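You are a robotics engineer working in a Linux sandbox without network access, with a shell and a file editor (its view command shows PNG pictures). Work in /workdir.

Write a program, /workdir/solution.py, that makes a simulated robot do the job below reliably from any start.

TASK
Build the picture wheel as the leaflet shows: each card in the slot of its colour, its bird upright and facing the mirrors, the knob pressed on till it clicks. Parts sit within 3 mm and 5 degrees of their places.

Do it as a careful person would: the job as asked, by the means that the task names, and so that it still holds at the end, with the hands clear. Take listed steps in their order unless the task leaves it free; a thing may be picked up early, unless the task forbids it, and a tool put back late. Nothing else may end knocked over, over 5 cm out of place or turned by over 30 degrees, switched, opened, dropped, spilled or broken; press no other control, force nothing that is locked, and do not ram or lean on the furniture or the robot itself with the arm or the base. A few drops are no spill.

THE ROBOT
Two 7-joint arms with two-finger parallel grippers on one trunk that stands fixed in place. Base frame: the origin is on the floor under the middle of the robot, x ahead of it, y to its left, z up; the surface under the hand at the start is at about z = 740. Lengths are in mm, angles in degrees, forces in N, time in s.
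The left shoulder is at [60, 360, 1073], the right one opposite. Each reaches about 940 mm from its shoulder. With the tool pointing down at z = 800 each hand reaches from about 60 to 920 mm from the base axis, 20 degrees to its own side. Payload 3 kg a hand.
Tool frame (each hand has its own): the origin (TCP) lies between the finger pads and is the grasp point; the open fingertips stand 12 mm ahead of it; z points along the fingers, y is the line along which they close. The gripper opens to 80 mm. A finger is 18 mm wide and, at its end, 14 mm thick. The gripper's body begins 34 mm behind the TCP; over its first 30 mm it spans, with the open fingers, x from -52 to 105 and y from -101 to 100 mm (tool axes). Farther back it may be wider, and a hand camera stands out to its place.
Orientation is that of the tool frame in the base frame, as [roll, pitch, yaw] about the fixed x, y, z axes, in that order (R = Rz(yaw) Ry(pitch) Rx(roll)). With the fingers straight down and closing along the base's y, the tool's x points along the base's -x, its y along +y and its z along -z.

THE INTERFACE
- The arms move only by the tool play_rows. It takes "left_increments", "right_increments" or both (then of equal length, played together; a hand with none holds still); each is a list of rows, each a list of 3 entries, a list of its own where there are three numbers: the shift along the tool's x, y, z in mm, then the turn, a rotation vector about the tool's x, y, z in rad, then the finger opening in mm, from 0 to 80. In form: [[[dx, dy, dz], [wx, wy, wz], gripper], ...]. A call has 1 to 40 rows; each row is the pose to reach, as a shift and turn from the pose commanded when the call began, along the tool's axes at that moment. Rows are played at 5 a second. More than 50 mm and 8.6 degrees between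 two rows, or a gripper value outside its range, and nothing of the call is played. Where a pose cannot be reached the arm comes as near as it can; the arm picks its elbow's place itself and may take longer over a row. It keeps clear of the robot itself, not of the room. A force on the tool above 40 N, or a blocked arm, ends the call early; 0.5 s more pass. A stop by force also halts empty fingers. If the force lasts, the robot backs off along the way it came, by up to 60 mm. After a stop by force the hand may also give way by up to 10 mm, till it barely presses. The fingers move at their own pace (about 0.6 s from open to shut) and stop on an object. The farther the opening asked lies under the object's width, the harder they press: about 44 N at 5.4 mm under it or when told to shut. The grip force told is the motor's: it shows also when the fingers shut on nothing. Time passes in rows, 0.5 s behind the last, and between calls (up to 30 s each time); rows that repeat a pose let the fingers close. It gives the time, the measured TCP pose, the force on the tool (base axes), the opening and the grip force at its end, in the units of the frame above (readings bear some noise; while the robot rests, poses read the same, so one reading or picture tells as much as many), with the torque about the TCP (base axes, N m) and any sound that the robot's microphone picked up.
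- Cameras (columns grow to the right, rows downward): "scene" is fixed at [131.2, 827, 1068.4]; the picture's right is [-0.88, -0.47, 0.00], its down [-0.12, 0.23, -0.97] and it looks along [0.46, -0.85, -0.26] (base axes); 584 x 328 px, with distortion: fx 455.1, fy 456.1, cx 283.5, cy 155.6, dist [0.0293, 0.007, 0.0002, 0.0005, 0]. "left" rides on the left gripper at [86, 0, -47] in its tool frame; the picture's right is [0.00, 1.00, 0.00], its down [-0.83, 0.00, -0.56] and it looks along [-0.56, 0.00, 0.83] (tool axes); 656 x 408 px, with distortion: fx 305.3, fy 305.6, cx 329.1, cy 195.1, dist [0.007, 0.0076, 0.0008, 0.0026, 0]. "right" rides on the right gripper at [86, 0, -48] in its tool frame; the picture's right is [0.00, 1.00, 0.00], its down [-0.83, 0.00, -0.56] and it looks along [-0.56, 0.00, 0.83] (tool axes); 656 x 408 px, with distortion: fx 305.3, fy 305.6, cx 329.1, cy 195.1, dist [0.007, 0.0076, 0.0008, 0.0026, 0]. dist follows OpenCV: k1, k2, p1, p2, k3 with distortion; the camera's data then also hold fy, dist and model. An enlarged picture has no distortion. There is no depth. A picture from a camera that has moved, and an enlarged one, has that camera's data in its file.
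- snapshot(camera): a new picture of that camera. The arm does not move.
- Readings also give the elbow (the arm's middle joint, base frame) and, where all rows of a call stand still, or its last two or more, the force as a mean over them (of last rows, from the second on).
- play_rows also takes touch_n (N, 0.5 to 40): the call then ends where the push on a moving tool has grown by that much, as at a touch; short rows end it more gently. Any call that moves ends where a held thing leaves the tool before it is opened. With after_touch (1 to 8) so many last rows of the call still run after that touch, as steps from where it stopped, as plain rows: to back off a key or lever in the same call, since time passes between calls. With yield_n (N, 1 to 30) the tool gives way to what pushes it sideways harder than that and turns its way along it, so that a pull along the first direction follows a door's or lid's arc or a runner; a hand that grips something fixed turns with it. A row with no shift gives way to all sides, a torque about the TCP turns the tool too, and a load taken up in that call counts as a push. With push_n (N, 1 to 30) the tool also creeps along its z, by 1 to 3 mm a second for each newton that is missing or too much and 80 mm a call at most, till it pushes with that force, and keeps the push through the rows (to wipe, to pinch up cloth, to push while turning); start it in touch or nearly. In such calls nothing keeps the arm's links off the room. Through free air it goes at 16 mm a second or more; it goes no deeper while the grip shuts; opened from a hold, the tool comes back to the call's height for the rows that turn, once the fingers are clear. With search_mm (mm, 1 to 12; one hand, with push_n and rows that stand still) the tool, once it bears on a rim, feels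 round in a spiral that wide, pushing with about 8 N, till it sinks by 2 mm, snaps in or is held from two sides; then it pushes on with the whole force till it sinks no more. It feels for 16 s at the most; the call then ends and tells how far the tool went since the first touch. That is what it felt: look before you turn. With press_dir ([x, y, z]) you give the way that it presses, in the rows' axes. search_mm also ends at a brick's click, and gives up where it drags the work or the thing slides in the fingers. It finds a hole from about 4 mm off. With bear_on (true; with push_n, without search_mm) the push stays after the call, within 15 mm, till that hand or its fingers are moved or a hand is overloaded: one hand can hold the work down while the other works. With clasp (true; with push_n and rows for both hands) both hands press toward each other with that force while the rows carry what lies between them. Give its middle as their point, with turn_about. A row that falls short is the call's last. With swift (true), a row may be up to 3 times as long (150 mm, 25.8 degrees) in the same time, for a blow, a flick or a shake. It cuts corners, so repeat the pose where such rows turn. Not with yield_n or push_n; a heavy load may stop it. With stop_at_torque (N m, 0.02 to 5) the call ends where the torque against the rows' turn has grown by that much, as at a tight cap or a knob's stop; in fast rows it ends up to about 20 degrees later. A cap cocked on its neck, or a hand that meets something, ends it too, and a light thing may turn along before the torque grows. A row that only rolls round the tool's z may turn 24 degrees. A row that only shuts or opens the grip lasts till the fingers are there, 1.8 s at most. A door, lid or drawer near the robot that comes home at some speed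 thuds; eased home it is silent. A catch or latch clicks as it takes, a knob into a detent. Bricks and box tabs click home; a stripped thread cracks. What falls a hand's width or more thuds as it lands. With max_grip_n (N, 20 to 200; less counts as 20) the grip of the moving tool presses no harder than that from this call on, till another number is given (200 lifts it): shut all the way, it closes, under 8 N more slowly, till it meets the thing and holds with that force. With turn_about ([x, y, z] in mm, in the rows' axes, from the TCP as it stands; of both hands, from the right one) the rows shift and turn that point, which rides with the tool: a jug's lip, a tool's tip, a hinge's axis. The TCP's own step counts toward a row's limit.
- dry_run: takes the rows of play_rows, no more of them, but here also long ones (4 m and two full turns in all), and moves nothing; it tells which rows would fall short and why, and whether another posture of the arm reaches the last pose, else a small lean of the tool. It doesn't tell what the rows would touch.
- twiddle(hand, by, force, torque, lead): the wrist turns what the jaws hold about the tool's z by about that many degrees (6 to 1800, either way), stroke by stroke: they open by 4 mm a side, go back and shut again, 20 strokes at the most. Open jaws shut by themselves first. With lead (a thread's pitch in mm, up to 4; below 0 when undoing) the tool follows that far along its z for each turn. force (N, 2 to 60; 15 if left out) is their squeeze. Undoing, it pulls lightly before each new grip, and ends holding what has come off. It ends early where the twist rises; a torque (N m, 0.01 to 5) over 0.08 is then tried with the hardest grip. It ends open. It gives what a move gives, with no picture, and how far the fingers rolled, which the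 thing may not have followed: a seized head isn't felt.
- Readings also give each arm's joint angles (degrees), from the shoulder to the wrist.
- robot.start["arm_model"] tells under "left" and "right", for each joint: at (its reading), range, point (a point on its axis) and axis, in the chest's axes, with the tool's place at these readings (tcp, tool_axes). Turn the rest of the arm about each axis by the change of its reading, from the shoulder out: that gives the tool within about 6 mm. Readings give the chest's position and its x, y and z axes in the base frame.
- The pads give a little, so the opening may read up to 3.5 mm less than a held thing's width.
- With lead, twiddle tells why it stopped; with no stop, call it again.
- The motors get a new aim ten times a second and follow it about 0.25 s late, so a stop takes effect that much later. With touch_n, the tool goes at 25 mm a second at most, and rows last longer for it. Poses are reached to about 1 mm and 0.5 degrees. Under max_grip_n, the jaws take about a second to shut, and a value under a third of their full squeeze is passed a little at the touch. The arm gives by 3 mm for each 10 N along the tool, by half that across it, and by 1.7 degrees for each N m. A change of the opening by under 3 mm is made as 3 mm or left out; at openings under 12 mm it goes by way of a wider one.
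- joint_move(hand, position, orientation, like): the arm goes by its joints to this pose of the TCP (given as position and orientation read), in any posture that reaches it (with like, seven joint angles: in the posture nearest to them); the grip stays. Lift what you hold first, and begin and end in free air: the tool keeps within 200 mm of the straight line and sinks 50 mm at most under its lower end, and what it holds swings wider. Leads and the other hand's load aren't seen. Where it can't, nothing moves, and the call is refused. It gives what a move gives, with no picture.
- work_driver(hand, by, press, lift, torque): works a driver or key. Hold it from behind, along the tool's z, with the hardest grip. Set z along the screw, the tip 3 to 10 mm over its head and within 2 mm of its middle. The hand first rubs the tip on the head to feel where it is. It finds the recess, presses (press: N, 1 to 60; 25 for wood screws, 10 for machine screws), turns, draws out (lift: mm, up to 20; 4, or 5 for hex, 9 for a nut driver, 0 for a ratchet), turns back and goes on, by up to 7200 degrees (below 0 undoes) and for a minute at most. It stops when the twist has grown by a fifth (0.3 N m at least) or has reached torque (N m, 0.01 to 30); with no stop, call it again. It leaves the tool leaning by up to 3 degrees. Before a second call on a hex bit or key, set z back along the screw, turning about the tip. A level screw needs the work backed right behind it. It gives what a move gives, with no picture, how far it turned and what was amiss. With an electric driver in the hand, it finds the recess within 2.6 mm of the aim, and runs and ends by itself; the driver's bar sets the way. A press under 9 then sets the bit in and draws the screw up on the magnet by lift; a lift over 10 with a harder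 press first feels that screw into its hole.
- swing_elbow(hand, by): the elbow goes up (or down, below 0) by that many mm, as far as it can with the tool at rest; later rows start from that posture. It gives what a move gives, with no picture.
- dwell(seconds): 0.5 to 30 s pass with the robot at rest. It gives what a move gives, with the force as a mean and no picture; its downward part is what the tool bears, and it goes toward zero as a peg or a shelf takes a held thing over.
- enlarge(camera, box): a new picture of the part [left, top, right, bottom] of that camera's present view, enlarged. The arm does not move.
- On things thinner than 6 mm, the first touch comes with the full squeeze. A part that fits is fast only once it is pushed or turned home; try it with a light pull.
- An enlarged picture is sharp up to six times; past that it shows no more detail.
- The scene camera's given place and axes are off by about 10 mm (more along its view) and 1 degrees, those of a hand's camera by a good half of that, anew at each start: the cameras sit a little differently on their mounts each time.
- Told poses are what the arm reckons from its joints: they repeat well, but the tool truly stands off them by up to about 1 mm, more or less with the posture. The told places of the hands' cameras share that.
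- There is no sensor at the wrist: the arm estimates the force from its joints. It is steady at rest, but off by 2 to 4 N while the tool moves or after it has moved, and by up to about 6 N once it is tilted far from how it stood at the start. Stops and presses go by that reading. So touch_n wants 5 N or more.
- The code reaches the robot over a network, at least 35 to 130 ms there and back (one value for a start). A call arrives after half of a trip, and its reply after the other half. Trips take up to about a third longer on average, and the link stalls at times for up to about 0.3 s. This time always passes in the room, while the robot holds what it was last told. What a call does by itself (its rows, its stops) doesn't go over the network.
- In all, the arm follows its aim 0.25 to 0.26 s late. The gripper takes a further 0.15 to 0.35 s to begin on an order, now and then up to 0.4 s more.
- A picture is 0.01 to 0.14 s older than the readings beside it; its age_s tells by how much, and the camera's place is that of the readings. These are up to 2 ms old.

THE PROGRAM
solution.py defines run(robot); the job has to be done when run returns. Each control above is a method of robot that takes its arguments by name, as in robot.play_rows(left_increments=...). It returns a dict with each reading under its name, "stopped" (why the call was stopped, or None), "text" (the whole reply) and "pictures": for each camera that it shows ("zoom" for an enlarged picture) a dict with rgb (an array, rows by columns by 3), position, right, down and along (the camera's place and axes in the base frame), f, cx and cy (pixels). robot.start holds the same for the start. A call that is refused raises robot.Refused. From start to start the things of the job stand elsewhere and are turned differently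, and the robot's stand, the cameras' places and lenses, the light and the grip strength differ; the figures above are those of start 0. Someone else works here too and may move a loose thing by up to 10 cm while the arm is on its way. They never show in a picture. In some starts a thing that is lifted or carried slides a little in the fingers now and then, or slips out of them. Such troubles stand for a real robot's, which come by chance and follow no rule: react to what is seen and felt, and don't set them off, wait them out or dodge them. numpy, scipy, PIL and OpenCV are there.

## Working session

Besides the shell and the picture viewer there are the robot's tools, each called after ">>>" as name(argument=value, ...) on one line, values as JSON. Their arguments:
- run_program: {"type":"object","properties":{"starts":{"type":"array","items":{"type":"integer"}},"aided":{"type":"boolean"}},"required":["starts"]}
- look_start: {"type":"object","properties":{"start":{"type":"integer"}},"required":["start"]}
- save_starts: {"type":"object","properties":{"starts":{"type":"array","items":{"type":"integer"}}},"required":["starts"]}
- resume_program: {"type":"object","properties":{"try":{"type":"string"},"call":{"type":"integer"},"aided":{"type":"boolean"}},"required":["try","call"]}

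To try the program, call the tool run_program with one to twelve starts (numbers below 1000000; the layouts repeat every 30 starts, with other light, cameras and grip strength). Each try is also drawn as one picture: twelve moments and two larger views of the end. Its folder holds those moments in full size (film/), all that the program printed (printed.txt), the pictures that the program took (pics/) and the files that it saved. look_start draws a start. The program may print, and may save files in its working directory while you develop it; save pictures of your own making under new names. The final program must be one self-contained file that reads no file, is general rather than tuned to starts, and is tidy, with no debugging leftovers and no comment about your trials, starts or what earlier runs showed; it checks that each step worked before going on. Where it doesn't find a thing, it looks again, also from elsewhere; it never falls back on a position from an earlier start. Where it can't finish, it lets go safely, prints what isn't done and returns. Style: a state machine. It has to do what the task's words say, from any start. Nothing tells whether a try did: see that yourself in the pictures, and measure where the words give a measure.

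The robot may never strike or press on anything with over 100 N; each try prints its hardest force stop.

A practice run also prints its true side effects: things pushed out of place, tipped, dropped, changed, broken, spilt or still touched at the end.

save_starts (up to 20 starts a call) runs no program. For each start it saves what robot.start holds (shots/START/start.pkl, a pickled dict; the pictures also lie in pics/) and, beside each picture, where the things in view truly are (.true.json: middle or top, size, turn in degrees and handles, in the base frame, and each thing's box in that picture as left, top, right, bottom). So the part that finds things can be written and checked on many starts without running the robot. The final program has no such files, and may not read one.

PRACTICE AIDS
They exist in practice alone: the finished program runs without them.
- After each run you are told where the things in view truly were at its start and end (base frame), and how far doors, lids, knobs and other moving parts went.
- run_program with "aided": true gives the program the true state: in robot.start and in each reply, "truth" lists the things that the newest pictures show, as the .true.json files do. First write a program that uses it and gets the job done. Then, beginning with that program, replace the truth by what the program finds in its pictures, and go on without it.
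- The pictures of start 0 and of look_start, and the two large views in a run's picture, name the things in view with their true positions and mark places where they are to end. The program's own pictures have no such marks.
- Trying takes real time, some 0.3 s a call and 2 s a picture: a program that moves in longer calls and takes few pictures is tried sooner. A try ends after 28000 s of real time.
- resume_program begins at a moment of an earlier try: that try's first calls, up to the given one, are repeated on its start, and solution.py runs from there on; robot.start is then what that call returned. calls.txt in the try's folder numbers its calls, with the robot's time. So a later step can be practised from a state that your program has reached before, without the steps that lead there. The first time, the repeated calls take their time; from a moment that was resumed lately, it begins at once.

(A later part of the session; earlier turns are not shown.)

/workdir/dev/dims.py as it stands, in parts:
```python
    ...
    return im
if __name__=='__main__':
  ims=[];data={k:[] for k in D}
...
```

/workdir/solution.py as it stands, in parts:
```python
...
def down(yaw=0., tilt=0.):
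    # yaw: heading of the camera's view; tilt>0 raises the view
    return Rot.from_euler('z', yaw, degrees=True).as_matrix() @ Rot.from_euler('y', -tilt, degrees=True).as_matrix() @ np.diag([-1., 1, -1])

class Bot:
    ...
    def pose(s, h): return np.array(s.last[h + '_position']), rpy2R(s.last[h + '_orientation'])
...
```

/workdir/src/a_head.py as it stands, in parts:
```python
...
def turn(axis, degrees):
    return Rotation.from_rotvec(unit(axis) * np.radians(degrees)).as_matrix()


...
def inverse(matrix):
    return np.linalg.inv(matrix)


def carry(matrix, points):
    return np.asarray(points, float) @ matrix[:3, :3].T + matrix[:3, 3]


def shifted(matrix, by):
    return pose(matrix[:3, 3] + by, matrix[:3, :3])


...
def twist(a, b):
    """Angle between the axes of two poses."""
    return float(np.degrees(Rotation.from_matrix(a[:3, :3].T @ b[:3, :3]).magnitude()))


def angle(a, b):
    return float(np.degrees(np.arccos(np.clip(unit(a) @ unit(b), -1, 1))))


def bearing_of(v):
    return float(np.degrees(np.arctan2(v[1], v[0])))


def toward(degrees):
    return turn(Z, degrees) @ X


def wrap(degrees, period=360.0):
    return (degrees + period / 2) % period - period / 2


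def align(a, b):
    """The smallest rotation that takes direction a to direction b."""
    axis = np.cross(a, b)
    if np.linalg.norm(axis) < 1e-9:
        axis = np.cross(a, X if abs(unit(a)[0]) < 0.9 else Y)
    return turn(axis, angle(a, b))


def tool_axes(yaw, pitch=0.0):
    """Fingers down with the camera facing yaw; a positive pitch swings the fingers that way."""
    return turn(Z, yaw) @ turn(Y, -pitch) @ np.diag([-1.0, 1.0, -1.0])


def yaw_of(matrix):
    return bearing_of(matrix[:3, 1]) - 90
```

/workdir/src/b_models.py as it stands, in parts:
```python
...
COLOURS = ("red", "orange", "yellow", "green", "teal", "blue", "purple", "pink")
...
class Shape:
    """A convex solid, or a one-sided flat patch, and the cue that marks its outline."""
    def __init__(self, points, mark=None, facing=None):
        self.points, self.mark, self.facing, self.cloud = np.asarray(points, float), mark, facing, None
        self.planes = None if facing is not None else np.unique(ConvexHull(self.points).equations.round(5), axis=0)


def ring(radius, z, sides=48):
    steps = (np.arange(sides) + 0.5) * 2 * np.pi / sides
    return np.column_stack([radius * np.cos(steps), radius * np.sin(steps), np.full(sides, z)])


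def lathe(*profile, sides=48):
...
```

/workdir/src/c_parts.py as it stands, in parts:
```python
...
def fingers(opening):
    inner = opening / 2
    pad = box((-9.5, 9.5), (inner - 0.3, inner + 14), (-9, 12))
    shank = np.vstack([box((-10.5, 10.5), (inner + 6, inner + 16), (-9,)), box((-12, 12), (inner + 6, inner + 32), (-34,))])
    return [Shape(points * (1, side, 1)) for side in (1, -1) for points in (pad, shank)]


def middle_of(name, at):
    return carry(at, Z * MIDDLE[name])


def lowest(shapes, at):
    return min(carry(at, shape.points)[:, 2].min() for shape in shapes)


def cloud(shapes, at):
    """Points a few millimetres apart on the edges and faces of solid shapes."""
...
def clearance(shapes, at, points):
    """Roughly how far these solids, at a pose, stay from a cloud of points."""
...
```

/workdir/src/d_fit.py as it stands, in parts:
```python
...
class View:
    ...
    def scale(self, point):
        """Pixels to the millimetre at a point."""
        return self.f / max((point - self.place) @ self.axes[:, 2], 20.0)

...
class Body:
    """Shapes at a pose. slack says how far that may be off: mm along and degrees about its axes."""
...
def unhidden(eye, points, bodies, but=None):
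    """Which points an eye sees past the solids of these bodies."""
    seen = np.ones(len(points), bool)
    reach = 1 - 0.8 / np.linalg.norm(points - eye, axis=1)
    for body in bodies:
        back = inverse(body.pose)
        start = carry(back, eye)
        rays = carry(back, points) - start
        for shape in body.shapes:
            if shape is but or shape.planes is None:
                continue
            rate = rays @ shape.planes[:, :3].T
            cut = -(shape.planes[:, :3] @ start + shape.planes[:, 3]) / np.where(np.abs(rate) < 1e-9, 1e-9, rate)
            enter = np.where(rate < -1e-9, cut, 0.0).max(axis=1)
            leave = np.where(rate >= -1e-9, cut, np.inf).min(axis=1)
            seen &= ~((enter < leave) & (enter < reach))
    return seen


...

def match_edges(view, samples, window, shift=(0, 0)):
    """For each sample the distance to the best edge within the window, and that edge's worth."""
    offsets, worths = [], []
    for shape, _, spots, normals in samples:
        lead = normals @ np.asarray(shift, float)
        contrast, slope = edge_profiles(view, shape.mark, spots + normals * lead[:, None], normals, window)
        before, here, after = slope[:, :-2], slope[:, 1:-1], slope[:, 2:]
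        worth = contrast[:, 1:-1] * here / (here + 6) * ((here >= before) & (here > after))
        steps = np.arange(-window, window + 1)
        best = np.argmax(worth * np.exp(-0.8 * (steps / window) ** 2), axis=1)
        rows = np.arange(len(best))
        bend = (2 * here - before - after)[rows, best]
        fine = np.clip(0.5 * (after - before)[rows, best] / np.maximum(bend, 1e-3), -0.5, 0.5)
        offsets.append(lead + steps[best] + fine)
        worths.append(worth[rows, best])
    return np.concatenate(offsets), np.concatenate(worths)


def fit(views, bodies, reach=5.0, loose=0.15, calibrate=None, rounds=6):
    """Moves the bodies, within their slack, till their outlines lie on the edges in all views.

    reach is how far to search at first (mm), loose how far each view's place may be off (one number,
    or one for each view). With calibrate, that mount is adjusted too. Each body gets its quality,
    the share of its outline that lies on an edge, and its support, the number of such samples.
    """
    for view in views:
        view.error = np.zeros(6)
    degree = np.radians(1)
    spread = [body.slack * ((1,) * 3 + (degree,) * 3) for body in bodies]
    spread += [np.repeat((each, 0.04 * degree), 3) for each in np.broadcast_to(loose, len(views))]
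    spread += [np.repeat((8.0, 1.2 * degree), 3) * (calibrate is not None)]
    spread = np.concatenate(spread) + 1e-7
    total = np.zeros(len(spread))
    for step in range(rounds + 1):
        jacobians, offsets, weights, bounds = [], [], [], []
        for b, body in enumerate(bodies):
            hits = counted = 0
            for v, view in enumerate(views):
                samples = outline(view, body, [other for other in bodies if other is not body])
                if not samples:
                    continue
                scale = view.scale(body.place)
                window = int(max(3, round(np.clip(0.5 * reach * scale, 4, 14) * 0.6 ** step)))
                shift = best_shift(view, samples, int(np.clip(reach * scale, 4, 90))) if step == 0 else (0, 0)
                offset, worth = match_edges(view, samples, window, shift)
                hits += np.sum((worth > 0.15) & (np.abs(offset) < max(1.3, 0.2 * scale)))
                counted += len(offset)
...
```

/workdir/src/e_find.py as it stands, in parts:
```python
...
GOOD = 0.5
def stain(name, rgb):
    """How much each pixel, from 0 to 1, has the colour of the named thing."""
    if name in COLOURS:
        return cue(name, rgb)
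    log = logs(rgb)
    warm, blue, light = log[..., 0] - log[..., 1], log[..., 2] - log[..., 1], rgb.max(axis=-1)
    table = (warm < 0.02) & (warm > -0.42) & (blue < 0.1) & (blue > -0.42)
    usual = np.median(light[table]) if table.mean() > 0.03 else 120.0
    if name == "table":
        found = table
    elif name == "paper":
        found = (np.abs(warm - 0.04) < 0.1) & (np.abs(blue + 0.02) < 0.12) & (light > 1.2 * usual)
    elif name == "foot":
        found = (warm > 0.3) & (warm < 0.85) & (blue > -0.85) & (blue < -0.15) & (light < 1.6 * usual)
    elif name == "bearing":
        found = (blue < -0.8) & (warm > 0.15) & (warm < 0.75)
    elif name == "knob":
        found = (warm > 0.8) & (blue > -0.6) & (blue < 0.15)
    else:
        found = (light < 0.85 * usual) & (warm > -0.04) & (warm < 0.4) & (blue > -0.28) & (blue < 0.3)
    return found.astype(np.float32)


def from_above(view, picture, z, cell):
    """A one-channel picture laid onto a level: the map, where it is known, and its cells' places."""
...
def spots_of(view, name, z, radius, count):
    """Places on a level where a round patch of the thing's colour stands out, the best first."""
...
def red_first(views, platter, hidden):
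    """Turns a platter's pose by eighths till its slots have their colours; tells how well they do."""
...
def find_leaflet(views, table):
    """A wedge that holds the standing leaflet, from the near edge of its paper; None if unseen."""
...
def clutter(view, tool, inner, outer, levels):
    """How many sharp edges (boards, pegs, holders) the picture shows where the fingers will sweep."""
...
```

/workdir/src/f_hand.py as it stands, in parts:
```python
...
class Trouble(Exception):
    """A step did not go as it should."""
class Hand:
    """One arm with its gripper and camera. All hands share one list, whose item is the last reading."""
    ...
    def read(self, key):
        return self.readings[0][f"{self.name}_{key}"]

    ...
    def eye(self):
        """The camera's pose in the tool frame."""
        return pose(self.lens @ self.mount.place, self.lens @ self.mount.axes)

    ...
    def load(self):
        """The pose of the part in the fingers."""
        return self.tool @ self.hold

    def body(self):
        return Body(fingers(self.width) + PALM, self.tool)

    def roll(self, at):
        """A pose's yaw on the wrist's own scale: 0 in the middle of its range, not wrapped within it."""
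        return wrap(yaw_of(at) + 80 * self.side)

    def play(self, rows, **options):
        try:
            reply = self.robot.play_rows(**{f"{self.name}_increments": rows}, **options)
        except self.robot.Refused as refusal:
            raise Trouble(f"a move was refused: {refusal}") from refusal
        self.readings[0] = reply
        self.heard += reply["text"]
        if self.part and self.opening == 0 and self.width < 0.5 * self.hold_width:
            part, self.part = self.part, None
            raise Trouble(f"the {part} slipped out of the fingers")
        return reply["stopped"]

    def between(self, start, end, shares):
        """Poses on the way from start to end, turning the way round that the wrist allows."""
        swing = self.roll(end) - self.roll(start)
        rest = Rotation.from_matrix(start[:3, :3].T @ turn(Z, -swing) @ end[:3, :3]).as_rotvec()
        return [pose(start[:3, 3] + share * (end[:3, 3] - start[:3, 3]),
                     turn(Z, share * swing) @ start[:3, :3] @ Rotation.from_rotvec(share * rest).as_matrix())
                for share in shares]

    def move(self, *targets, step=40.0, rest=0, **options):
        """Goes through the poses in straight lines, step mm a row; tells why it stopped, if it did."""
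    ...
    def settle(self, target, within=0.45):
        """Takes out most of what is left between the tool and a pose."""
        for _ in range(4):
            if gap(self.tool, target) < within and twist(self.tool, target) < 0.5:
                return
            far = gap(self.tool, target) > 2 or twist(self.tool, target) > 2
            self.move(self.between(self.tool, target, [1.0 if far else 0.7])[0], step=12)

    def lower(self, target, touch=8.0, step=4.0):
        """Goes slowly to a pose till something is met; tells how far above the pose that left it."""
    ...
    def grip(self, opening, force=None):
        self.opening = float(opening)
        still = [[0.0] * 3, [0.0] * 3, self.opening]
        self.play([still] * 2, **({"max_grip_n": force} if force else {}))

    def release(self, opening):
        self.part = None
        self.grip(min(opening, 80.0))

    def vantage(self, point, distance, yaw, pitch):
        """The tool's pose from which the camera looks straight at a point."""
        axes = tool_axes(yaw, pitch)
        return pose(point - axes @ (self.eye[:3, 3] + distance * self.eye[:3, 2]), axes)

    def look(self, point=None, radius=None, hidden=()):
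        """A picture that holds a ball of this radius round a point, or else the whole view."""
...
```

```bash
cd /workdir; cat runs/007_start0/printed.txt | head -80; cat dev/layouts.py
```

```text
    walnut wheel foot [531.0, 58.0, 799.0] 46.0 0 [740.0, 859.0]
    slotted platter [531.0, 58.0, 794.0] -44.0 0 [780.0, 808.0]
back 65.3 [531.2, 339.2, 968.1] [179.7, 39.8, 89.8] F [-1.3, -0.3, 1.4] w 79.8 0.0 j7 -130.1 None []
see 68.3 [520.0, -190.4, 949.7] [-179.9, 0.3, -89.9] F [-0.5, 0.5, -0.3] w 20.0 0.0 j7 -70.4 None []
    red bird card [551.0, -157.0, 774.0] -84.0 0 [748.0, 800.0]
above 69.6 [550.8, -157.4, 839.7] [179.4, -0.4, -84.1] F [-1.4, 0.1, 0.1] w 16.0 0.0 j7 -82.4 None []
  err [0.2 0.  0.8] [ 0.1 -0.5 -0.2]
  err [ 0.1 -0.1 -0.6] [-0.2 -0.   0.3]
shut 72.8 [551.2, -157.1, 798.4] [180.0, -0.2, -83.7] F [-1.0, 0.4, -0.9] w 2.5 26.9 j7 -85.2 None []
lift 74.3 [551.1, -157.3, 829.6] [180.0, -0.2, -83.7] F [-0.4, -0.7, -0.3] w 2.5 26.8 j7 -83.2 None []
lift 75.3 [550.9, -156.9, 910.4] [179.9, -0.2, -83.7] F [-0.1, 0.7, 0.3] w 2.5 27.1 j7 -78.1 None []
    slotted platter [531.0, 58.0, 794.0] -44.0 0 [780.0, 808.0]
over 77.2 [581.4, 109.0, 908.5] [-179.8, 0.1, -44.1] F [-1.0, -0.2, -1.5] w 2.5 26.3 j7 -97.4 None []
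  err [-0.4 -0.9 -0.4] [ 0.2 -0.1 -0.3]
  err [-0.1  0.4  0.3] [-0.   0.4  0.2]
  err [0.2 0.3 0.2] [-0.3 -0.3  0.2]
in 83.2 [579.0, 109.3, 834.8] [-179.9, 0.0, -44.3] F [-1.4, 0.3, 1.0] w 2.5 27.1 j7 -97.3 None []
    red bird card [579.0, 109.0, 811.0] -44.0 0 [785.0, 837.0]
open 84.4 [579.1, 109.1, 833.8] [-179.9, 0.0, -44.3] F [-1.9, 0.1, 0.0] w 14.5 0.0 j7 -97.3 None []
up 85.6 [580.1, 108.2, 917.1] [179.8, 0.2, -43.7] F [-1.5, 1.4, 0.0] w 14.5 0.1 j7 -97.9 None []
    red bird card [579.0, 109.0, 812.0] -44.0 1 [786.0, 838.0]
    slotted platter [531.0, 58.0, 794.0] -43.0 0 [780.0, 808.0]
    walnut wheel foot [531.0, 58.0, 799.0] 46.0 0 [740.0, 859.0]
see 88.5 [519.2, -188.5, 950.5] [-179.7, 0.2, -90.0] F [-0.9, 0.1, 0.3] w 20.5 0.1 j7 -69.8 None []
    orange bird card [487.0, -218.0, 774.0] -84.0 0 [748.0, 800.0]
above 90.6 [487.1, -219.4, 840.2] [179.8, 0.0, -84.1] F [-0.9, 1.2, 0.8] w 16.5 0.0 j7 -85.4 None []
  err [-0.2  0.2 -0.4] [-0.2 -0.1 -0.2]
  err [-0.6  0.8  0.8] [0.2 0.  0.4]
shut 94.9 [486.5, -217.6, 799.7] [-180.0, 0.2, -84.1] F [0.1, -0.4, 0.3] w 2.5 27.1 j7 -90.5 None []
lift 96.4 [487.2, -218.4, 830.0] [-180.0, 0.2, -84.1] F [0.6, 0.3, -1.8] w 2.5 27.3 j7 -86.6 None []
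lift 97.4 [486.8, -217.8, 909.7] [-180.0, 0.1, -84.1] F [-0.6, 1.6, 0.1] w 2.5 27.3 j7 -77.4 None []
    slotted platter [531.0, 58.0, 794.0] -43.0 0 [780.0, 808.0]
over 99.7 [600.4, 61.6, 906.7] [-179.9, 0.0, -87.8] F [-1.6, -1.4, -0.3] w 2.5 26.8 j7 -60.2 None []
  err [ 0.3 -0.8  0.6] [-0.1  0.1  0.1]
  err [ 0.1  0.7 -0.1] [-0.1  0.1  0.1]
  err [-0.5 -0.2 -0.6] [-0.1  0.1  0.1]
in 105.0 [601.3, 60.5, 836.7] [-179.7, 0.1, -88.4] F [-1.3, -0.3, 0.6] w 2.5 26.9 j7 -61.3 stopped in row 7 (right hand): the force on the tool changed by as much as was asked; the commanded pose now lies on the row's line, as far along as the tool got ["stopped in row 7 (right hand): the force on the tool changed by as much as was asked; the commanded pose now lies on the row's line, as far along as the tool got"]
    orange bird card [602.0, 60.0, 811.0] -88.0 0 [785.0, 837.0]
open 106.2 [601.3, 60.5, 836.7] [-179.7, 0.1, -88.4] F [-0.6, 0.4, 0.1] w 14.5 0.0 j7 -61.3 None []
up 107.2 [602.4, 59.7, 916.6] [179.9, 0.0, -87.8] F [0.3, -0.2, -1.4] w 14.5 0.1 j7 -60.4 None []
    orange bird card [601.0, 60.0, 812.0] -88.0 0 [786.0, 838.0]
    slotted platter [532.0, 58.0, 794.0] -43.0 0 [780.0, 808.0]
    walnut wheel foot [531.0, 58.0, 799.0] 46.0 0 [740.0, 859.0]
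see 109.3 [518.9, -190.1, 949.8] [179.9, 0.2, -90.1] F [0.2, -0.4, -0.8] w 20.5 0.0 j7 -70.0 None []
    yellow bird card [562.0, -264.0, 774.0] -84.0 0 [748.0, 800.0]
above 110.8 [563.1, -264.2, 839.6] [-180.0, 0.0, -84.1] F [-0.4, -0.4, -0.1] w 16.5 0.1 j7 -96.3 None []
  err [-0.4  0.8  0.5] [-0.1 -0.  -0.2]
  err [ 0.2 -0.2 -0.6] [-0.1 -0.   0.4]
shut 115.2 [562.1, -264.1, 798.5] [180.0, -0.1, -83.6] F [-0.9, 0.5, 0.4] w 2.5 26.8 j7 -99.6 None []
lift 116.8 [561.5, -264.3, 830.4] [180.0, -0.1, -83.6] F [-0.9, 0.8, -1.0] w 2.5 26.9 j7 -96.8 None []
lift 117.8 [561.8, -264.0, 909.9] [179.9, -0.1, -83.6] F [-0.6, -0.5, -0.1] w 2.5 26.8 j7 -89.9 None []
    slotted platter [532.0, 58.0, 794.0] -43.0 0 [780.0, 808.0]
over 119.9 [584.1, 9.8, 908.0] [180.0, 0.1, -132.9] F [-0.5, 2.0, 0.2] w 2.2 26.1 j7 -21.6 None []
  err [-0.2  0.1 -0.2] [ 0.1 -0.1  0. ]
  err [-0.5 -0.2 -0.1] [ 0.1 -0.1  0.1]
  err [ 0.1 -0.  -0.1] [ 0.1 -0.1 -0.4]
in 124.9 [582.6, 10.9, 838.4] [179.9, 0.1, -132.8] F [-0.8, -0.1, 5.3] w 2.2 26.8 j7 -23.4 None []
    yellow bird card [584.0, 11.0, 810.0] -133.0 1 [784.0, 837.0]
open 126.5 [582.5, 11.0, 838.5] [180.0, 0.1, -132.9] F [0.7, 0.5, 0.3] w 14.2 0.1 j7 -23.2 None []
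up 127.5 [582.6, 9.4, 913.7] [180.0, 0.0, -132.9] F [-0.5, 0.0, -0.2] w 14.2 0.1 j7 -20.7 None []
    yellow bird card [583.0, 12.0, 812.0] -133.0 2 [786.0, 838.0]
    slotted platter [531.0, 58.0, 794.0] -43.0 0 [780.0, 808.0]
    walnut wheel foot [531.0, 58.0, 799.0] 46.0 0 [740.0, 859.0]
above 129.4 [531.3, 57.9, 892.2] [-179.8, -0.2, 179.7] F [-1.0, 0.7, 0.2] w 40.2 0.0 j7 29.1 None []
  err [0.3 0.6 1.3] [-0.1  0.2 -0.1]
  err [-0.8 -0.4 -0.8] [ 0.1 -0.1  0.5]
shut 132.9 [530.4, 58.4, 851.8] [179.9, 0.1, -179.5] F [-0.3, 3.2, 0.0] w 25.8 17.8 j7 26.9 None []
turn 137.0 [531.1, 58.3, 852.0] [-179.7, 0.0, -45.2] F [-1.3, 2.3, 0.2] w 25.8 17.3 j7 -94.3 None []
open 138.2 [531.4, 57.2, 852.0] [-179.7, 0.0, -45.0] F [-0.2, -0.2, 0.5] w 39.8 0.0 j7 -94.6 None []
up 139.2 [531.2, 57.8, 933.1] [-179.7, 0.0, -45.1] F [-0.3, -0.2, -1.4] w 39.8 0.1 j7 -93.9 None []
    slotted platter [531.0, 58.0, 794.0] 88.0 0 [780.0, 808.0]
    walnut wheel foot [531.0, 58.0, 799.0] 46.0 0 [740.0, 859.0]
    red bird card [462.0, 60.0, 812.0] 88.0 0 [786.0, 838.0]
    slotted platter [531.0, 58.0, 794.0] 88.0 0 [780.0, 808.0]
import json,pickle,glob
for s in range(30):
    T={}
    for c in ['scene','left','right']:
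        for t in json.load(open(f'shots/{s}/pics/000_{c}.true.json'))['things']:
            T.setdefault(t['name'],t)
    st=pickle.load(open(f'shots/{s}/start.pkl','rb'))
    print(s,'L',st['left_position'],'R',st['right_position'],'scene',st['pictures']['scene']['position'], len(T))
    for n,t in T.items():
        if 'bird card' in n and 'board' not in n: continue
        print('    ',n,t['centre'],t['size'],t['yaw'],t['tilt'],t['foot_top_z'])
    print('    ',[(n.split()[0],t['centre'][:2],t['yaw'],t['tilt']) for n,t in T.items() if 'bird card' in n and 'board' not in n])
```

```bash
cd /workdir; python - <<'E'
import pickle,cv2,numpy as np
ims=[]
for s in (18,4):
    L=pickle.load(open(f'runs/008_start{s}/log.pkl','rb'))
    ims+= [L[i]['pic']['rgb'] for i in (1,14,16)]
cv2.imwrite('tmp/a.png',np.vstack([np.hstack([cv2.resize(np.uint8(i),(656,408)) for i in ims[k:k+3]]) for k in (0,3)])[...,::-1])
print(ims[0].shape)
E
```

```text
(412, 656, 3)
```

View /workdir/tmp/a.png

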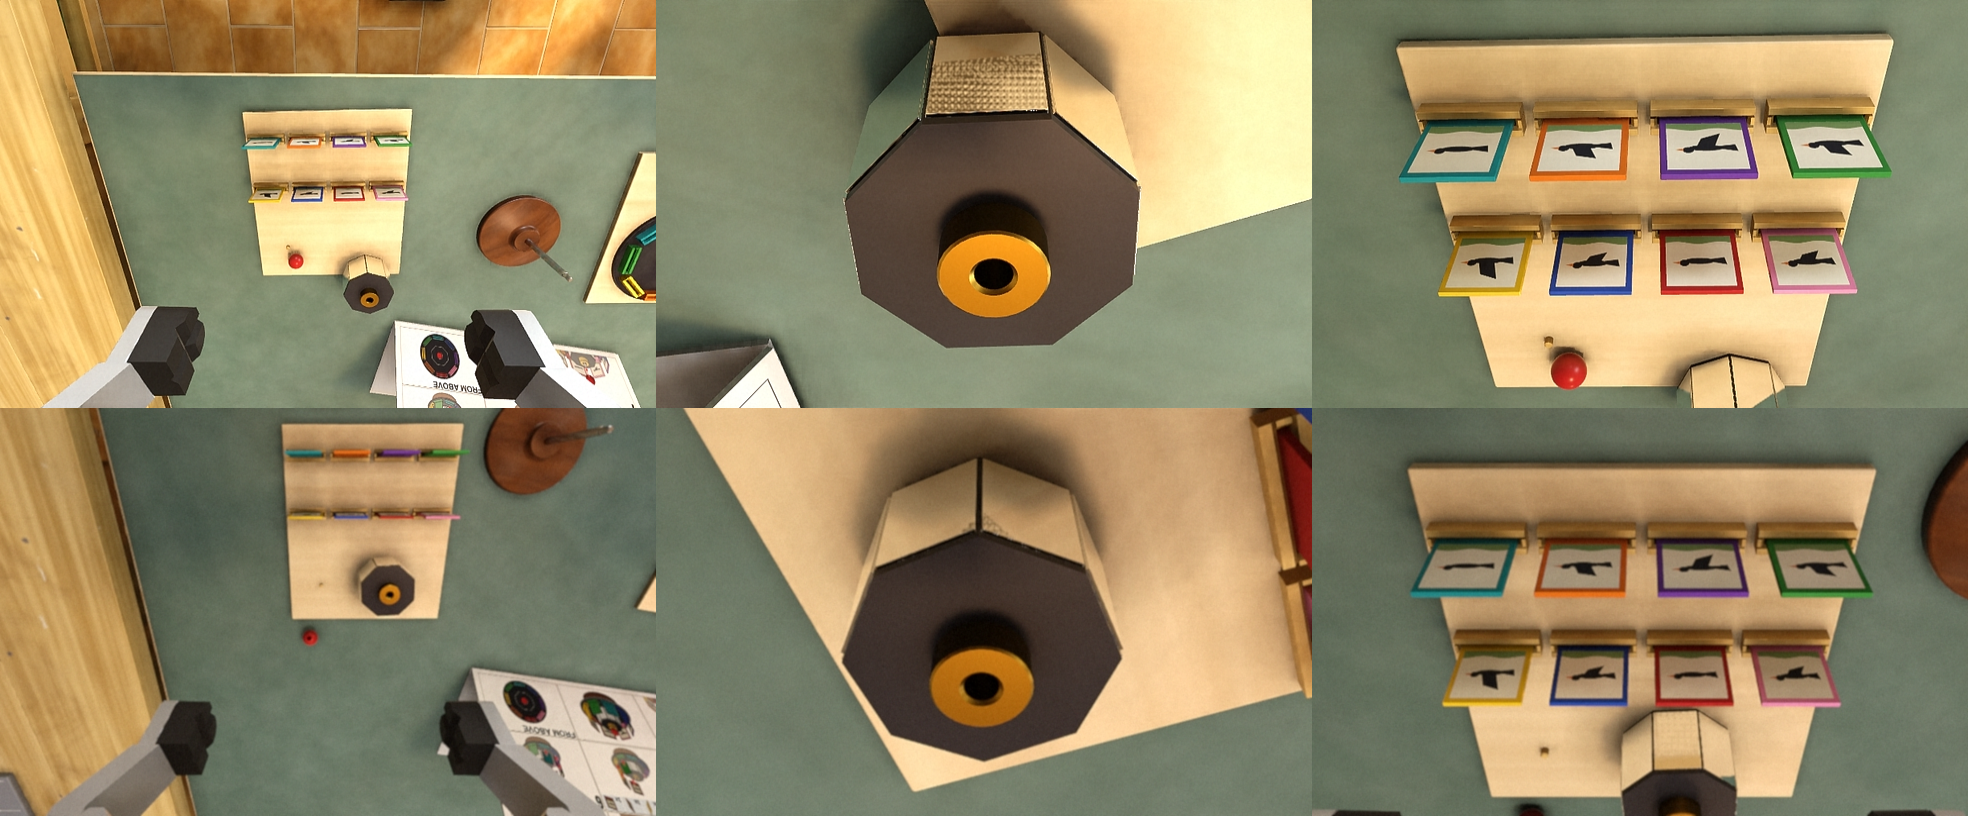

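```bash
cd /workdir; python - <<'E'
import re
p='src/d_fit.py'; s=open(p).read()
s=s.replace('def fit(views, bodies, reach=5.0, loose=0.15, calibrate=None, rounds=6):','def fit(views, bodies, reach=5.0, among=(), loose=0.15, calibrate=None, rounds=6):')
s=s.replace('''    reach is how far to search at first (mm), loose how far each view's place may be off (one number,
    or one for each view). With calibrate, that mount is adjusted too. Each body gets its quality,
    the share of its outline that lies on an edge, and its support, the number of such samples.''','''    reach is how far to search at first (mm), among what else may hide them, loose how far each view's
    place may be off (one number, or one for each view). With calibrate, that mount is adjusted too.
    Each body gets its quality, the share of its outline that lies on an edge, and its support, the
    number of such samples.''')
s=s.replace("[other for other in bodies if other is not body])","[other for other in (*bodies, *among) if other is not body])")
s=s.replace('''    seen = np.ones(len(points), bool)
    reach = 1 - 0.8 / np.linalg.norm(points - eye, axis=1)
    for body in bodies:
        back = inverse(body.pose)
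        start = carry(back, eye)
        rays = carry(back, points) - start
        for shape in body.shapes:
            if shape is but or shape.planes is None:
                continue
''','''    seen = np.ones(len(points), bool)
    lengths = np.linalg.norm(points - eye, axis=1)
    reach = 1 - 0.8 / lengths
    for body in bodies:
        back = inverse(body.pose)
        start = carry(back, eye)
        rays = carry(back, points) - start
        centres = np.array([shape.centre for shape in body.shapes]) - start
        misses = np.sum(centres ** 2, axis=1) - np.max((rays @ centres.T / lengths[:, None]) ** 2, axis=0)
        for shape, miss in zip(body.shapes, misses):
            if shape is but or shape.planes is None or miss > shape.radius ** 2:
                continue
''')
open(p,'w').write(s)
p='src/b_models.py'; s=open(p).read()
s=s.replace('''        self.planes = None if facing is not None else np.unique(ConvexHull(self.points).equations.round(5), axis=0)
''','''        self.planes = None if facing is not None else np.unique(ConvexHull(self.points).equations.round(5), axis=0)
        self.centre = self.points.mean(axis=0)
        self.radius = np.linalg.norm(self.points - self.centre, axis=1).max()

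    def moved(self, to, marked=True):
        facing = None if self.facing is None else to[:3, :3] @ self.facing
        return Shape(carry(to, self.points), self.mark if marked else None, facing)
''')
open(p,'w').write(s)
p='src/e_find.py'; s=open(p).read()
s=s.replace('''    elif name == "bearing":
        found = (blue < -0.8) & (warm > 0.15) & (warm < 0.75)
''','''    elif name == "bearing":
        found = brass
''')
s=s.replace('''    if name == "table":
        found = table''','''    brass = (blue < -0.8) & (warm > 0.15) & (warm < 0.75)
    if name == "table":
        found = table''')
s=s.replace('''        found = (light < 0.85 * usual) & (warm > -0.04) & (warm < 0.4) & (blue > -0.28) & (blue < 0.3)
''','''        found = (light < 1.15 * usual) & (warm > -0.02) & (warm < 0.4) & (blue > -0.28) & (blue < 0.3)
        found |= brass & (name == "drum")
''')
open(p,'w').write(s)
p='src/f_hand.py'; s=open(p).read()
s=s.replace('''    def body(self):
        return Body(fingers(self.width) + PALM, self.tool)
''','''    def shapes(self):
        """Gripper and load, in the tool frame."""
        held = [shape.moved(self.hold, False) for shape in MODELS[self.part]] if self.part else []
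        return fingers(max(self.width, self.opening)) + PALM + held

    def body(self):
        return Body(fingers(self.width) + PALM, self.tool)
''')
open(p,'w').write(s)
E
cat > src/g_scene.py <<'E'

# ---------------------------------------------------------------- what is known of the table

# For each kind of thing: the height and the radius of its patch of colour, seen from above.
PATCH = {"foot": (8, 58), "platter": (14, 58), "drum": (56, 32), "bearing": (12, 14), "knob": (15, 12),
         **dict.fromkeys(COLOURS, (40, 24))}


class Scene:
    """The poses last measured, and what has been built so far. The foot's yaw is the platter's."""

    def __init__(self):
        self.table, self.leaflet = 740.0, None
        self.at, self.built = {}, []
        self.wheel_shapes = list(MODELS["foot"])

    @staticmethod
    def on_foot(name):
        """A part's place in the frame of the foot."""
        if name in COLOURS:
            return pose(Z * SEAT["platter"]) @ SLOTS[COLOURS.index(name)]
        return pose(Z * SEAT[name])

    def seat(self, name):
        return self.at["foot"] @ self.on_foot(name)

    def set_built(self, names):
        self.built = list(names)
        self.wheel_shapes = MODELS["foot"] + [shape.moved(self.on_foot(name), name == "platter" or shape.mark == "brass")
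                                              for name in self.built for shape in MODELS[name]]

    def wheel(self, slack=0.0):
        """The foot with all that is built on it."""
        return Body(self.wheel_shapes, self.at["foot"], (slack, slack, slack / 4, 0.1, 0.1, slack * ("platter" in self.built)))

    def shapes(self, name):
        return self.wheel_shapes if name == "foot" else MODELS[name] + [HOLDER] * (name in COLOURS)

    def bodies(self, but=None):
        found = [Body(self.shapes(name), at) for name, at in self.at.items() if name != but and name not in self.built]
        return found + [self.leaflet] * (self.leaflet is not None)

    def obstacles(self, but=None):
        return np.vstack([cloud(body.shapes, body.pose) for body in self.bodies(but)] + [np.zeros((1, 3))])

    def lies(self, name, spot):
        """The ways in which a thing may lie near a spot, as bodies to be fitted."""
        if name == "foot":
            height, slack = 0, (12, 12, 3, 0.1, 0.1, 8)
            ways = [turn(Z, yaw) for yaw in ((0, 15, 30) if "platter" in self.built else (0,))]
        elif name == "knob":
            height, slack, ways = 16, (12, 12, 6, 0, 0, 0), [np.eye(3)]
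        elif name == "bearing":
            height, slack = 11, (12, 12, 6, 15, 15, 0)
            ways = [np.eye(3)] + [turn(toward(heading), 35) for heading in range(0, 360, 60)]
        elif name in COLOURS:
            height, slack, ways = BOARD, (15, 15, 1.5, 1.5, 2, 12), [turn(Z, yaw) for yaw in (172, 188)]
        else:
            tilt = 7 if name == "drum" else 2
            height, slack, ways = 5, (12, 12, 4, tilt, tilt, 10), [turn(Z, yaw) for yaw in (0, 11, 22, 34)]
        return [Body(self.shapes(name), pose((*spot[:2], self.table + height), axes), slack) for axes in ways]

    def recognise(self, views, name, bodies, reach):
        """The best fit of any of these bodies to the views."""
        among = self.bodies(but=name)
        best = max((fit(views, [body], reach, among, rounds=4) for body in bodies), key=lambda body: body.quality)
        fit(views, [best], 1.5, among, loose=0.4, rounds=4)
        if name == "platter" or (name == "foot" and "platter" in self.built):
            lift = self.on_foot("platter") if name == "foot" else pose()
            platter = Body(MODELS["platter"], best.pose @ lift)
            best.quality *= red_first(views, platter, among + [best]) > 0.3
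            best.pose = platter.pose @ inverse(lift)
        return best

    def sightings(self, view, name):
        """What may be the thing in a wide view, the likeliest first."""
        kind = "platter" if name == "foot" and "platter" in self.built else name
        height, radius = PATCH[kind]
        spots = spots_of(view, kind, self.table + height + (SEAT["platter"] if kind != name else 0), radius, 5)
        spots = [spot for spot in spots if unhidden(view.place, spot[None], self.bodies(but=name))[0]]
        found = [self.recognise([view], name, self.lies(name, spot), 16) for spot in spots]
        return sorted((body for body in found if body.quality > 0.3), key=lambda body: -body.quality)
E
cat > src/h_job.py <<'E'

# ---------------------------------------------------------------- the job

ORDER = ("bearing", "platter", "drum") + COLOURS + ("knob",)
# For each part: the grasp point's height in its frame, its width there, the opening and the force.
GRASPS = {"bearing": (8.5, 28, 42, 30), "platter": (25, 30, 46, 50), "drum": (46, 67, 80, 40), "knob": (7.0, 24, 38, 60),
          **dict.fromkeys(COLOURS, (51, 3, 16, 30))}
LOOKOUTS = ((640, 240), (520, 0), (450, 400), (760, 420), (760, 60), (400, 180))
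KNOB_PITCHES = (-15, 0, 12, 25, 38)
HEADROOM, WRIST, APPROACH = 133.0, 135.0, 35.0
MOST_TRIES = 8


class Job:
    """The state machine. Each state is a method that returns the next one, or None at the end."""

    def __init__(self, robot):
        readings = [robot.start]
        self.left, self.right = Hand(robot, "left", readings), Hand(robot, "right", readings)
        self.scene = Scene()
        self.name, self.hand, self.other = "foot", self.right, self.left
        self.tries = dict.fromkeys(("foot",) + ORDER, 0)
        self.misses = 0
        self.calibrated = self.hole_seen = False
        self.reviewed = set()
        self.views = []

    def run(self):
        state = self.survey
        while state is not None:
            try:
                state = state()
            except Trouble as trouble:
                print(f"{self.name}: {trouble}")
                self.tries[self.name] += 1
                state = self.recover if self.tries[self.name] < MOST_TRIES else self.give_up
                if self.tries[self.name] > MOST_TRIES + 1:
                    state = self.report

    # ------------------------------------------------------------ getting about

    def partner(self, hand):
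        return self.left if hand is self.right else self.right

    def room(self, hand, poses):
        """How far the hand, at these poses, stays from the leaflet and the other hand."""
        tall = [self.partner(hand).body()] + [self.scene.leaflet] * (self.scene.leaflet is not None)
        points = np.vstack([cloud(body.shapes, body.pose) for body in tall])
        shapes = hand.shapes()
        return min(clearance(shapes, at, points) for at in poses)

    def raised(self, hand, at):
        return shifted(at, Z * max(0.0, self.scene.table + HEADROOM - lowest(hand.shapes(), at)))

    def travel(self, hand, target):
        """Up, over all that stands on the table, and down again."""
        start, end = self.raised(hand, hand.tool), self.raised(hand, target)
        if gap(hand.tool, target) < 12 and twist(hand.tool, target) < 8:
            return hand.reach(target)
        if hand is self.hand and self.room(hand, [end]) < 25:
            self.park(self.other)
        path = [start, end]
        for detour in (0, 60, 120, 200):
            via = self.raised(hand, shifted(hand.between(start, end, [0.5])[0], detour * np.array([-1, 0.3 * hand.side, 0.3])))
            path = [start, via, end]
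            on_way = hand.between(start, via, (0.35, 0.7, 1)) + hand.between(via, end, (0.3, 0.65))
            if self.room(hand, on_way) > min(20, self.room(hand, [start, end]) - 2):
                break
        return hand.reach(*path, target)

    def park(self, hand):
        self.travel(hand, pose((400, 480 * hand.side, self.scene.table + 330), tool_axes(0)))

    def vantages(self, hand, point, yaws, distance=240, pitch=-8):
        """Poses with a free view of a point, at these yaws (mirrored for the left hand)."""
        bodies = self.scene.bodies(but=self.name)
        poses = [self.raised(hand, hand.vantage(point, distance, -hand.side * yaw, pitch)) for yaw in yaws]
        poses = [at for at in poses if self.room(hand, [at]) > 30] or poses[:1]
        return [at for at in poses if unhidden((at @ hand.eye)[:3, 3], point[None], bodies)[0]] or poses

    def look_from(self, hand, at, point, radius):
        self.travel(hand, at)
        return hand.look(point, radius, [self.partner(hand).body()])

    def watch(self, point, radius):
        """A side view of the wheel by the free hand."""
        tip = carry(self.scene.at["foot"], Z * TIP_HEIGHT)
        post = self.other.vantage(tip, 330, -90 * self.other.side, 40)
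        if gap(self.other.tool, post) > 20:
            self.travel(self.other, post)
        return self.other.look(point, radius, [self.hand.body()])

    # ------------------------------------------------------------ finding things

    def measure(self, hand, name, rough):
        """Looks at a thing from two sides and notes its pose; tells whether it is there."""
        point = middle_of(name, rough)
        poses = self.vantages(hand, point, (10, 60, 110, -40, 160), 240 + 40 * (EXTENT[name] > 60))
        self.views = [self.look_from(hand, at, point, EXTENT[name] + 14) for at in poses[:2]]
        bodies = self.scene.lies(name, rough[:3, 3])
        bodies.insert(0, Body(bodies[0].shapes, rough, bodies[0].slack))
        body = self.scene.recognise(self.views, name, bodies, 12)
        if body.quality > GOOD:
            self.scene.at[name] = body.pose
        return body.quality > GOOD

    def overlook(self, hand, point):
        poses = self.vantages(hand, point, (0, 40, -40), 440, -12)
        return self.look_from(hand, poses[0], None, None)

    def find(self, hand, name):
        """Measures a thing where it was seen last, or else looks all over the table for it."""
        last = self.scene.at.get(name)
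        if last is not None and self.measure(hand, name, last):
            return
        points = [np.array([x, y * hand.side, self.scene.table]) for x, y in LOOKOUTS]
        for point in ([] if last is None else [last[:3, 3] * (1, 1, 0) + Z * self.scene.table]) + points:
            for body in self.scene.sightings(self.overlook(hand, point), name)[:2]:
                if self.measure(hand, name, body.pose):
                    return
        raise Trouble(f"the {name} is nowhere to be seen")

    def note_cards(self, view):
        """Notes the cards that a wide view shows, so that the hand keeps clear of them."""
        for colour in COLOURS:
            if colour not in self.scene.built:
                seen = self.scene.sightings(view, colour)
                if seen and seen[0].quality > GOOD:
                    self.scene.at[colour] = seen[0].pose

    def find_wheel(self):
        """Measures the wheel from the side, and looks for it anew if it is not where it was."""
        wheel = self.scene.wheel(4)
        view = self.watch(carry(wheel.pose, Z * 62), 85)
        if fit([view], [wheel], 6, self.scene.bodies(but="foot"), loose=0.6).quality < GOOD or gap(wheel.pose, self.scene.at["foot"]) > 4:
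            self.park(self.hand)
            self.find(self.other, "foot")
        else:
            self.scene.at["foot"] = wheel.pose

    # ------------------------------------------------------------ states: getting to know the table

    def survey(self):
        scene = self.scene
        self.views = [self.overlook(hand, np.array([640, 240 * hand.side, scene.table])) for hand in (self.left, self.right)]
        scene.leaflet = find_leaflet(self.views, scene.table)
        overviews = dict(zip((self.left, self.right), self.views))
        seen = sorted((body for view in self.views for body in scene.sightings(view, "foot")), key=lambda body: -body.quality)
        if seen:
            scene.at["foot"] = seen[0].pose
        self.calibrate(self.right)
        reference = scene.at["foot"]
        self.calibrate(self.left)
        self.left.mount.offset += reference[:3, 3] - scene.at["foot"][:3, 3]
        scene.at["foot"], scene.table = reference, reference[2, 3]
        for hand, name in ((self.left, "platter"), (self.left, "bearing"), (self.right, "drum"), (self.right, "knob")):
            for body in scene.sightings(overviews[hand], name)[:1]:
                scene.at[name] = body.pose
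        self.note_cards(overviews[self.right])
        self.calibrated = True
        return self.next_step

    def calibrate(self, hand):
        """Finds how the camera sits on the hand, from views of the foot from all round."""
        self.park(self.partner(hand))
        if "foot" not in self.scene.at:
            self.find(hand, "foot")
        point = middle_of("foot", self.scene.at["foot"])
        views = []
        for yaw, pitch, distance in ((-45, 0, 270), (0, -15, 270), (50, 20, 280), (90, 40, 330), (135, -5, 260), (190, -20, 270)):
            at = self.raised(hand, hand.vantage(point, distance, -hand.side * yaw, pitch))
            if self.room(hand, [at]) > 25:
                views.append(self.look_from(hand, at, point, EXTENT["foot"] + 10))
        foot = Body(MODELS["foot"], self.scene.at["foot"], (15, 15, 6, 0.1, 0.1, 0))
        for reach in (18, 2):
            fit(views, [foot], reach, self.scene.bodies(but="foot"), loose=0.3, calibrate=hand.mount)
        if foot.quality < GOOD or len(views) < 4:
            del self.scene.at["foot"]
            raise Trouble(f"the {hand.name} camera could not be calibrated")
        self.scene.at["foot"] = foot.pose

    def next_step(self):
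        undone = [name for name in ORDER if name not in self.scene.built]
        stage = undone[0] if undone else "end"
        if stage in ("knob", "end") and stage not in self.reviewed:
            self.reviewed.add(stage)
            return self.review
        if not undone:
            return self.finish
        self.name, self.misses = stage, 0
        self.hand, self.other = (self.left, self.right) if stage in ("bearing", "platter") else (self.right, self.left)
        if self.other.side * (self.other.tool[1, 3] - self.scene.at["foot"][1, 3]) < 200:
            self.park(self.other)
        if stage in COLOURS and not 20 < (bearing_of(self.scene.seat(stage)[:3, 0]) - 90) % 360 < 205:
            return self.turn_wheel
        return self.locate

    # ------------------------------------------------------------ states: taking a part

    def locate(self):
        scene, name = self.scene, self.name
        if name == "drum":
            cards = [scene.at[colour][:3, 3] for colour in COLOURS if colour in scene.at]
            if 0 < len(cards) < len(COLOURS):
                point = np.median(cards, axis=0)
                self.note_cards(self.look_from(self.hand, self.vantages(self.hand, point, (0, 30), 340, 0)[0], point, 150))
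        self.find(self.hand, name)
        if name == "knob":
            self.seek_hole()
        return self.grasp

    def note_hole(self, view, centre):
        """Turns the knob's pose to where a view shows its hole, if it does."""
        way, plainness = find_hole(view, centre)
        if plainness > 0.4:
            self.scene.at["knob"], self.hole_seen = pose(centre, align(-Z, way)), True
        return plainness > 0.4

    def seek_hole(self):
        centre = self.scene.at["knob"][:3, 3]
        if any(self.note_hole(view, centre) for view in self.views) or self.hole_seen:
            return
        for at in self.vantages(self.hand, centre, (190, 110, 30, -50), 260, 18):
            view = self.look_from(self.hand, at, centre, EXTENT["knob"])
            ball = fit([view], [Body(MODELS["knob"], pose(centre), (1, 1, 1, 0, 0, 0))], 3)
            if self.note_hole(view, ball.place):
                return

    def grasps(self):
        """Poses of the tool on the part, each with how poorly it serves the step that follows."""
        name, hand, at = self.name, self.hand, self.scene.at[self.name]
        height = GRASPS[name][0]
        if name == "knob":
            for yaw in range(-50, 215, 10):
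                for pitch in KNOB_PITCHES:
                    axes = tool_axes(yaw, pitch)
                    if self.hole_seen:
                        cost = min(angle(tool_axes(0, down) @ axes.T @ at[:3, 2], Z) for down in KNOB_PITCHES) / 6
                        cost += angle(-axes[:, 2], at[:3, 2]) / 5 if angle(at[:3, 2], Z) < 40 else 0
                    else:
                        cost = abs(pitch) / 5 + abs(wrap(yaw - 90 * self.tries[name], 180)) / 20
                    yield pose(at[:3, 3], axes) @ pose(-Z * height), cost
        else:
            for yaw in (-90,) if name in COLOURS else range(0, 360, 5 if name == "bearing" else 45):
                awkward = name == "platter" and abs(hand.roll(pose(axes=tool_axes(90 + yaw)))) > 110
                yield at @ pose(Z * height, tool_axes(yaw)), 20.0 * awkward

    def best_grasp(self):
        name, hand, scene = self.name, self.hand, self.scene
        _, width, opening, _ = GRASPS[name]
        shapes, points = fingers(opening) + PALM, scene.obstacles(but=name)
        nadir = None
        if name in ("bearing", "knob"):
            centre = scene.at[name][:3, 3]
            nadir = self.look_from(hand, self.vantages(hand, centre, (60, 110, 10), 240, -30)[0], centre, 45)
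        best, least = None, np.inf
        for tool, cost in self.grasps():
            cost += abs(hand.roll(tool)) / 100 + 2 * max(0, abs(hand.roll(tool)) - WRIST)
            cost += 10 * max(0, scene.table + 1.0 - lowest(shapes[:4], tool))
            cost += 2 * max(0, scene.table + 19 - lowest(PALM, tool))
            if cost < least and nadir is not None:
                cost += 150 * clutter(nadir, tool, width / 2 + 3, opening / 2 + 16, (scene.table + BOARD, scene.table + 16))
            if cost < least:
                cost += 3 * max(0, 8 - min(clearance(shapes, tool @ pose(-Z * up), points) for up in (0, APPROACH)))
            if cost < least:
                best, least = tool, cost
        return best

    def grasp(self):
        name, hand, scene = self.name, self.hand, self.scene
        _, width, opening, force = GRASPS[name]
        if name == "bearing" and scene.at[name][2, 2] < 0:
            scene.at[name] = scene.at[name] @ pose(axes=turn(X, 180))
        hold = inverse(self.best_grasp()) @ scene.at[name]
        hand.opening = float(opening)
        self.travel(hand, scene.at[name] @ inverse(hold) @ pose(-Z * APPROACH))
        view = hand.look(middle_of(name, scene.at[name]), EXTENT[name] + 6)
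        part = Body(scene.shapes(name), scene.at[name], (3, 3, 1) + ((0, 0, 0) if name == "knob" else (1, 1, 2)))
        fit([view], [part], 6, scene.bodies(but=name))
        if part.quality < 0.8 * GOOD or gap(part.pose, scene.at[name]) > 4:
            raise Trouble(f"the {name} is not where it was")
        tool = part.pose @ inverse(hold)
        hand.settle(tool @ pose(-Z * (APPROACH - 10)), within=0.7)
        if hand.lower(tool) > 2.5:
            raise Trouble(f"the fingers met something on their way to the {name}")
        hand.grip(0, force)
        if not max(1.0, width - 5) < hand.width < width + 2.5:
            raise Trouble(f"the fingers did not close on the {name}")
        hand.part, hand.hold, hand.hold_width = name, hold, hand.width
        del scene.at[name]
        hand.move(shifted(hand.tool, Z * 25), step=8)
        return self.inspect_knob if name == "knob" else self.inspect_card if name in COLOURS else self.aim

    # ------------------------------------------------------------ states: a part in the hand

    def refit_load(self, views, wheel=None, stiff=False):
        """Measures how the part lies in the fingers, and the wheel with it; tells how far either moved."""
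        name, hand = self.name, self.hand
        slack = (0.7, 4, 4, 8, 0.7, 0.7) if name in COLOURS else (4, 4, 4, 0, 0, 0) if name == "knob" else (4, 4, 4, 4, 4, 1.5)
        part = Body(MODELS[name], hand.load, np.array(slack) * (0.15 if stiff else 1))
        bodies = [part] + [wheel] * (wheel is not None)
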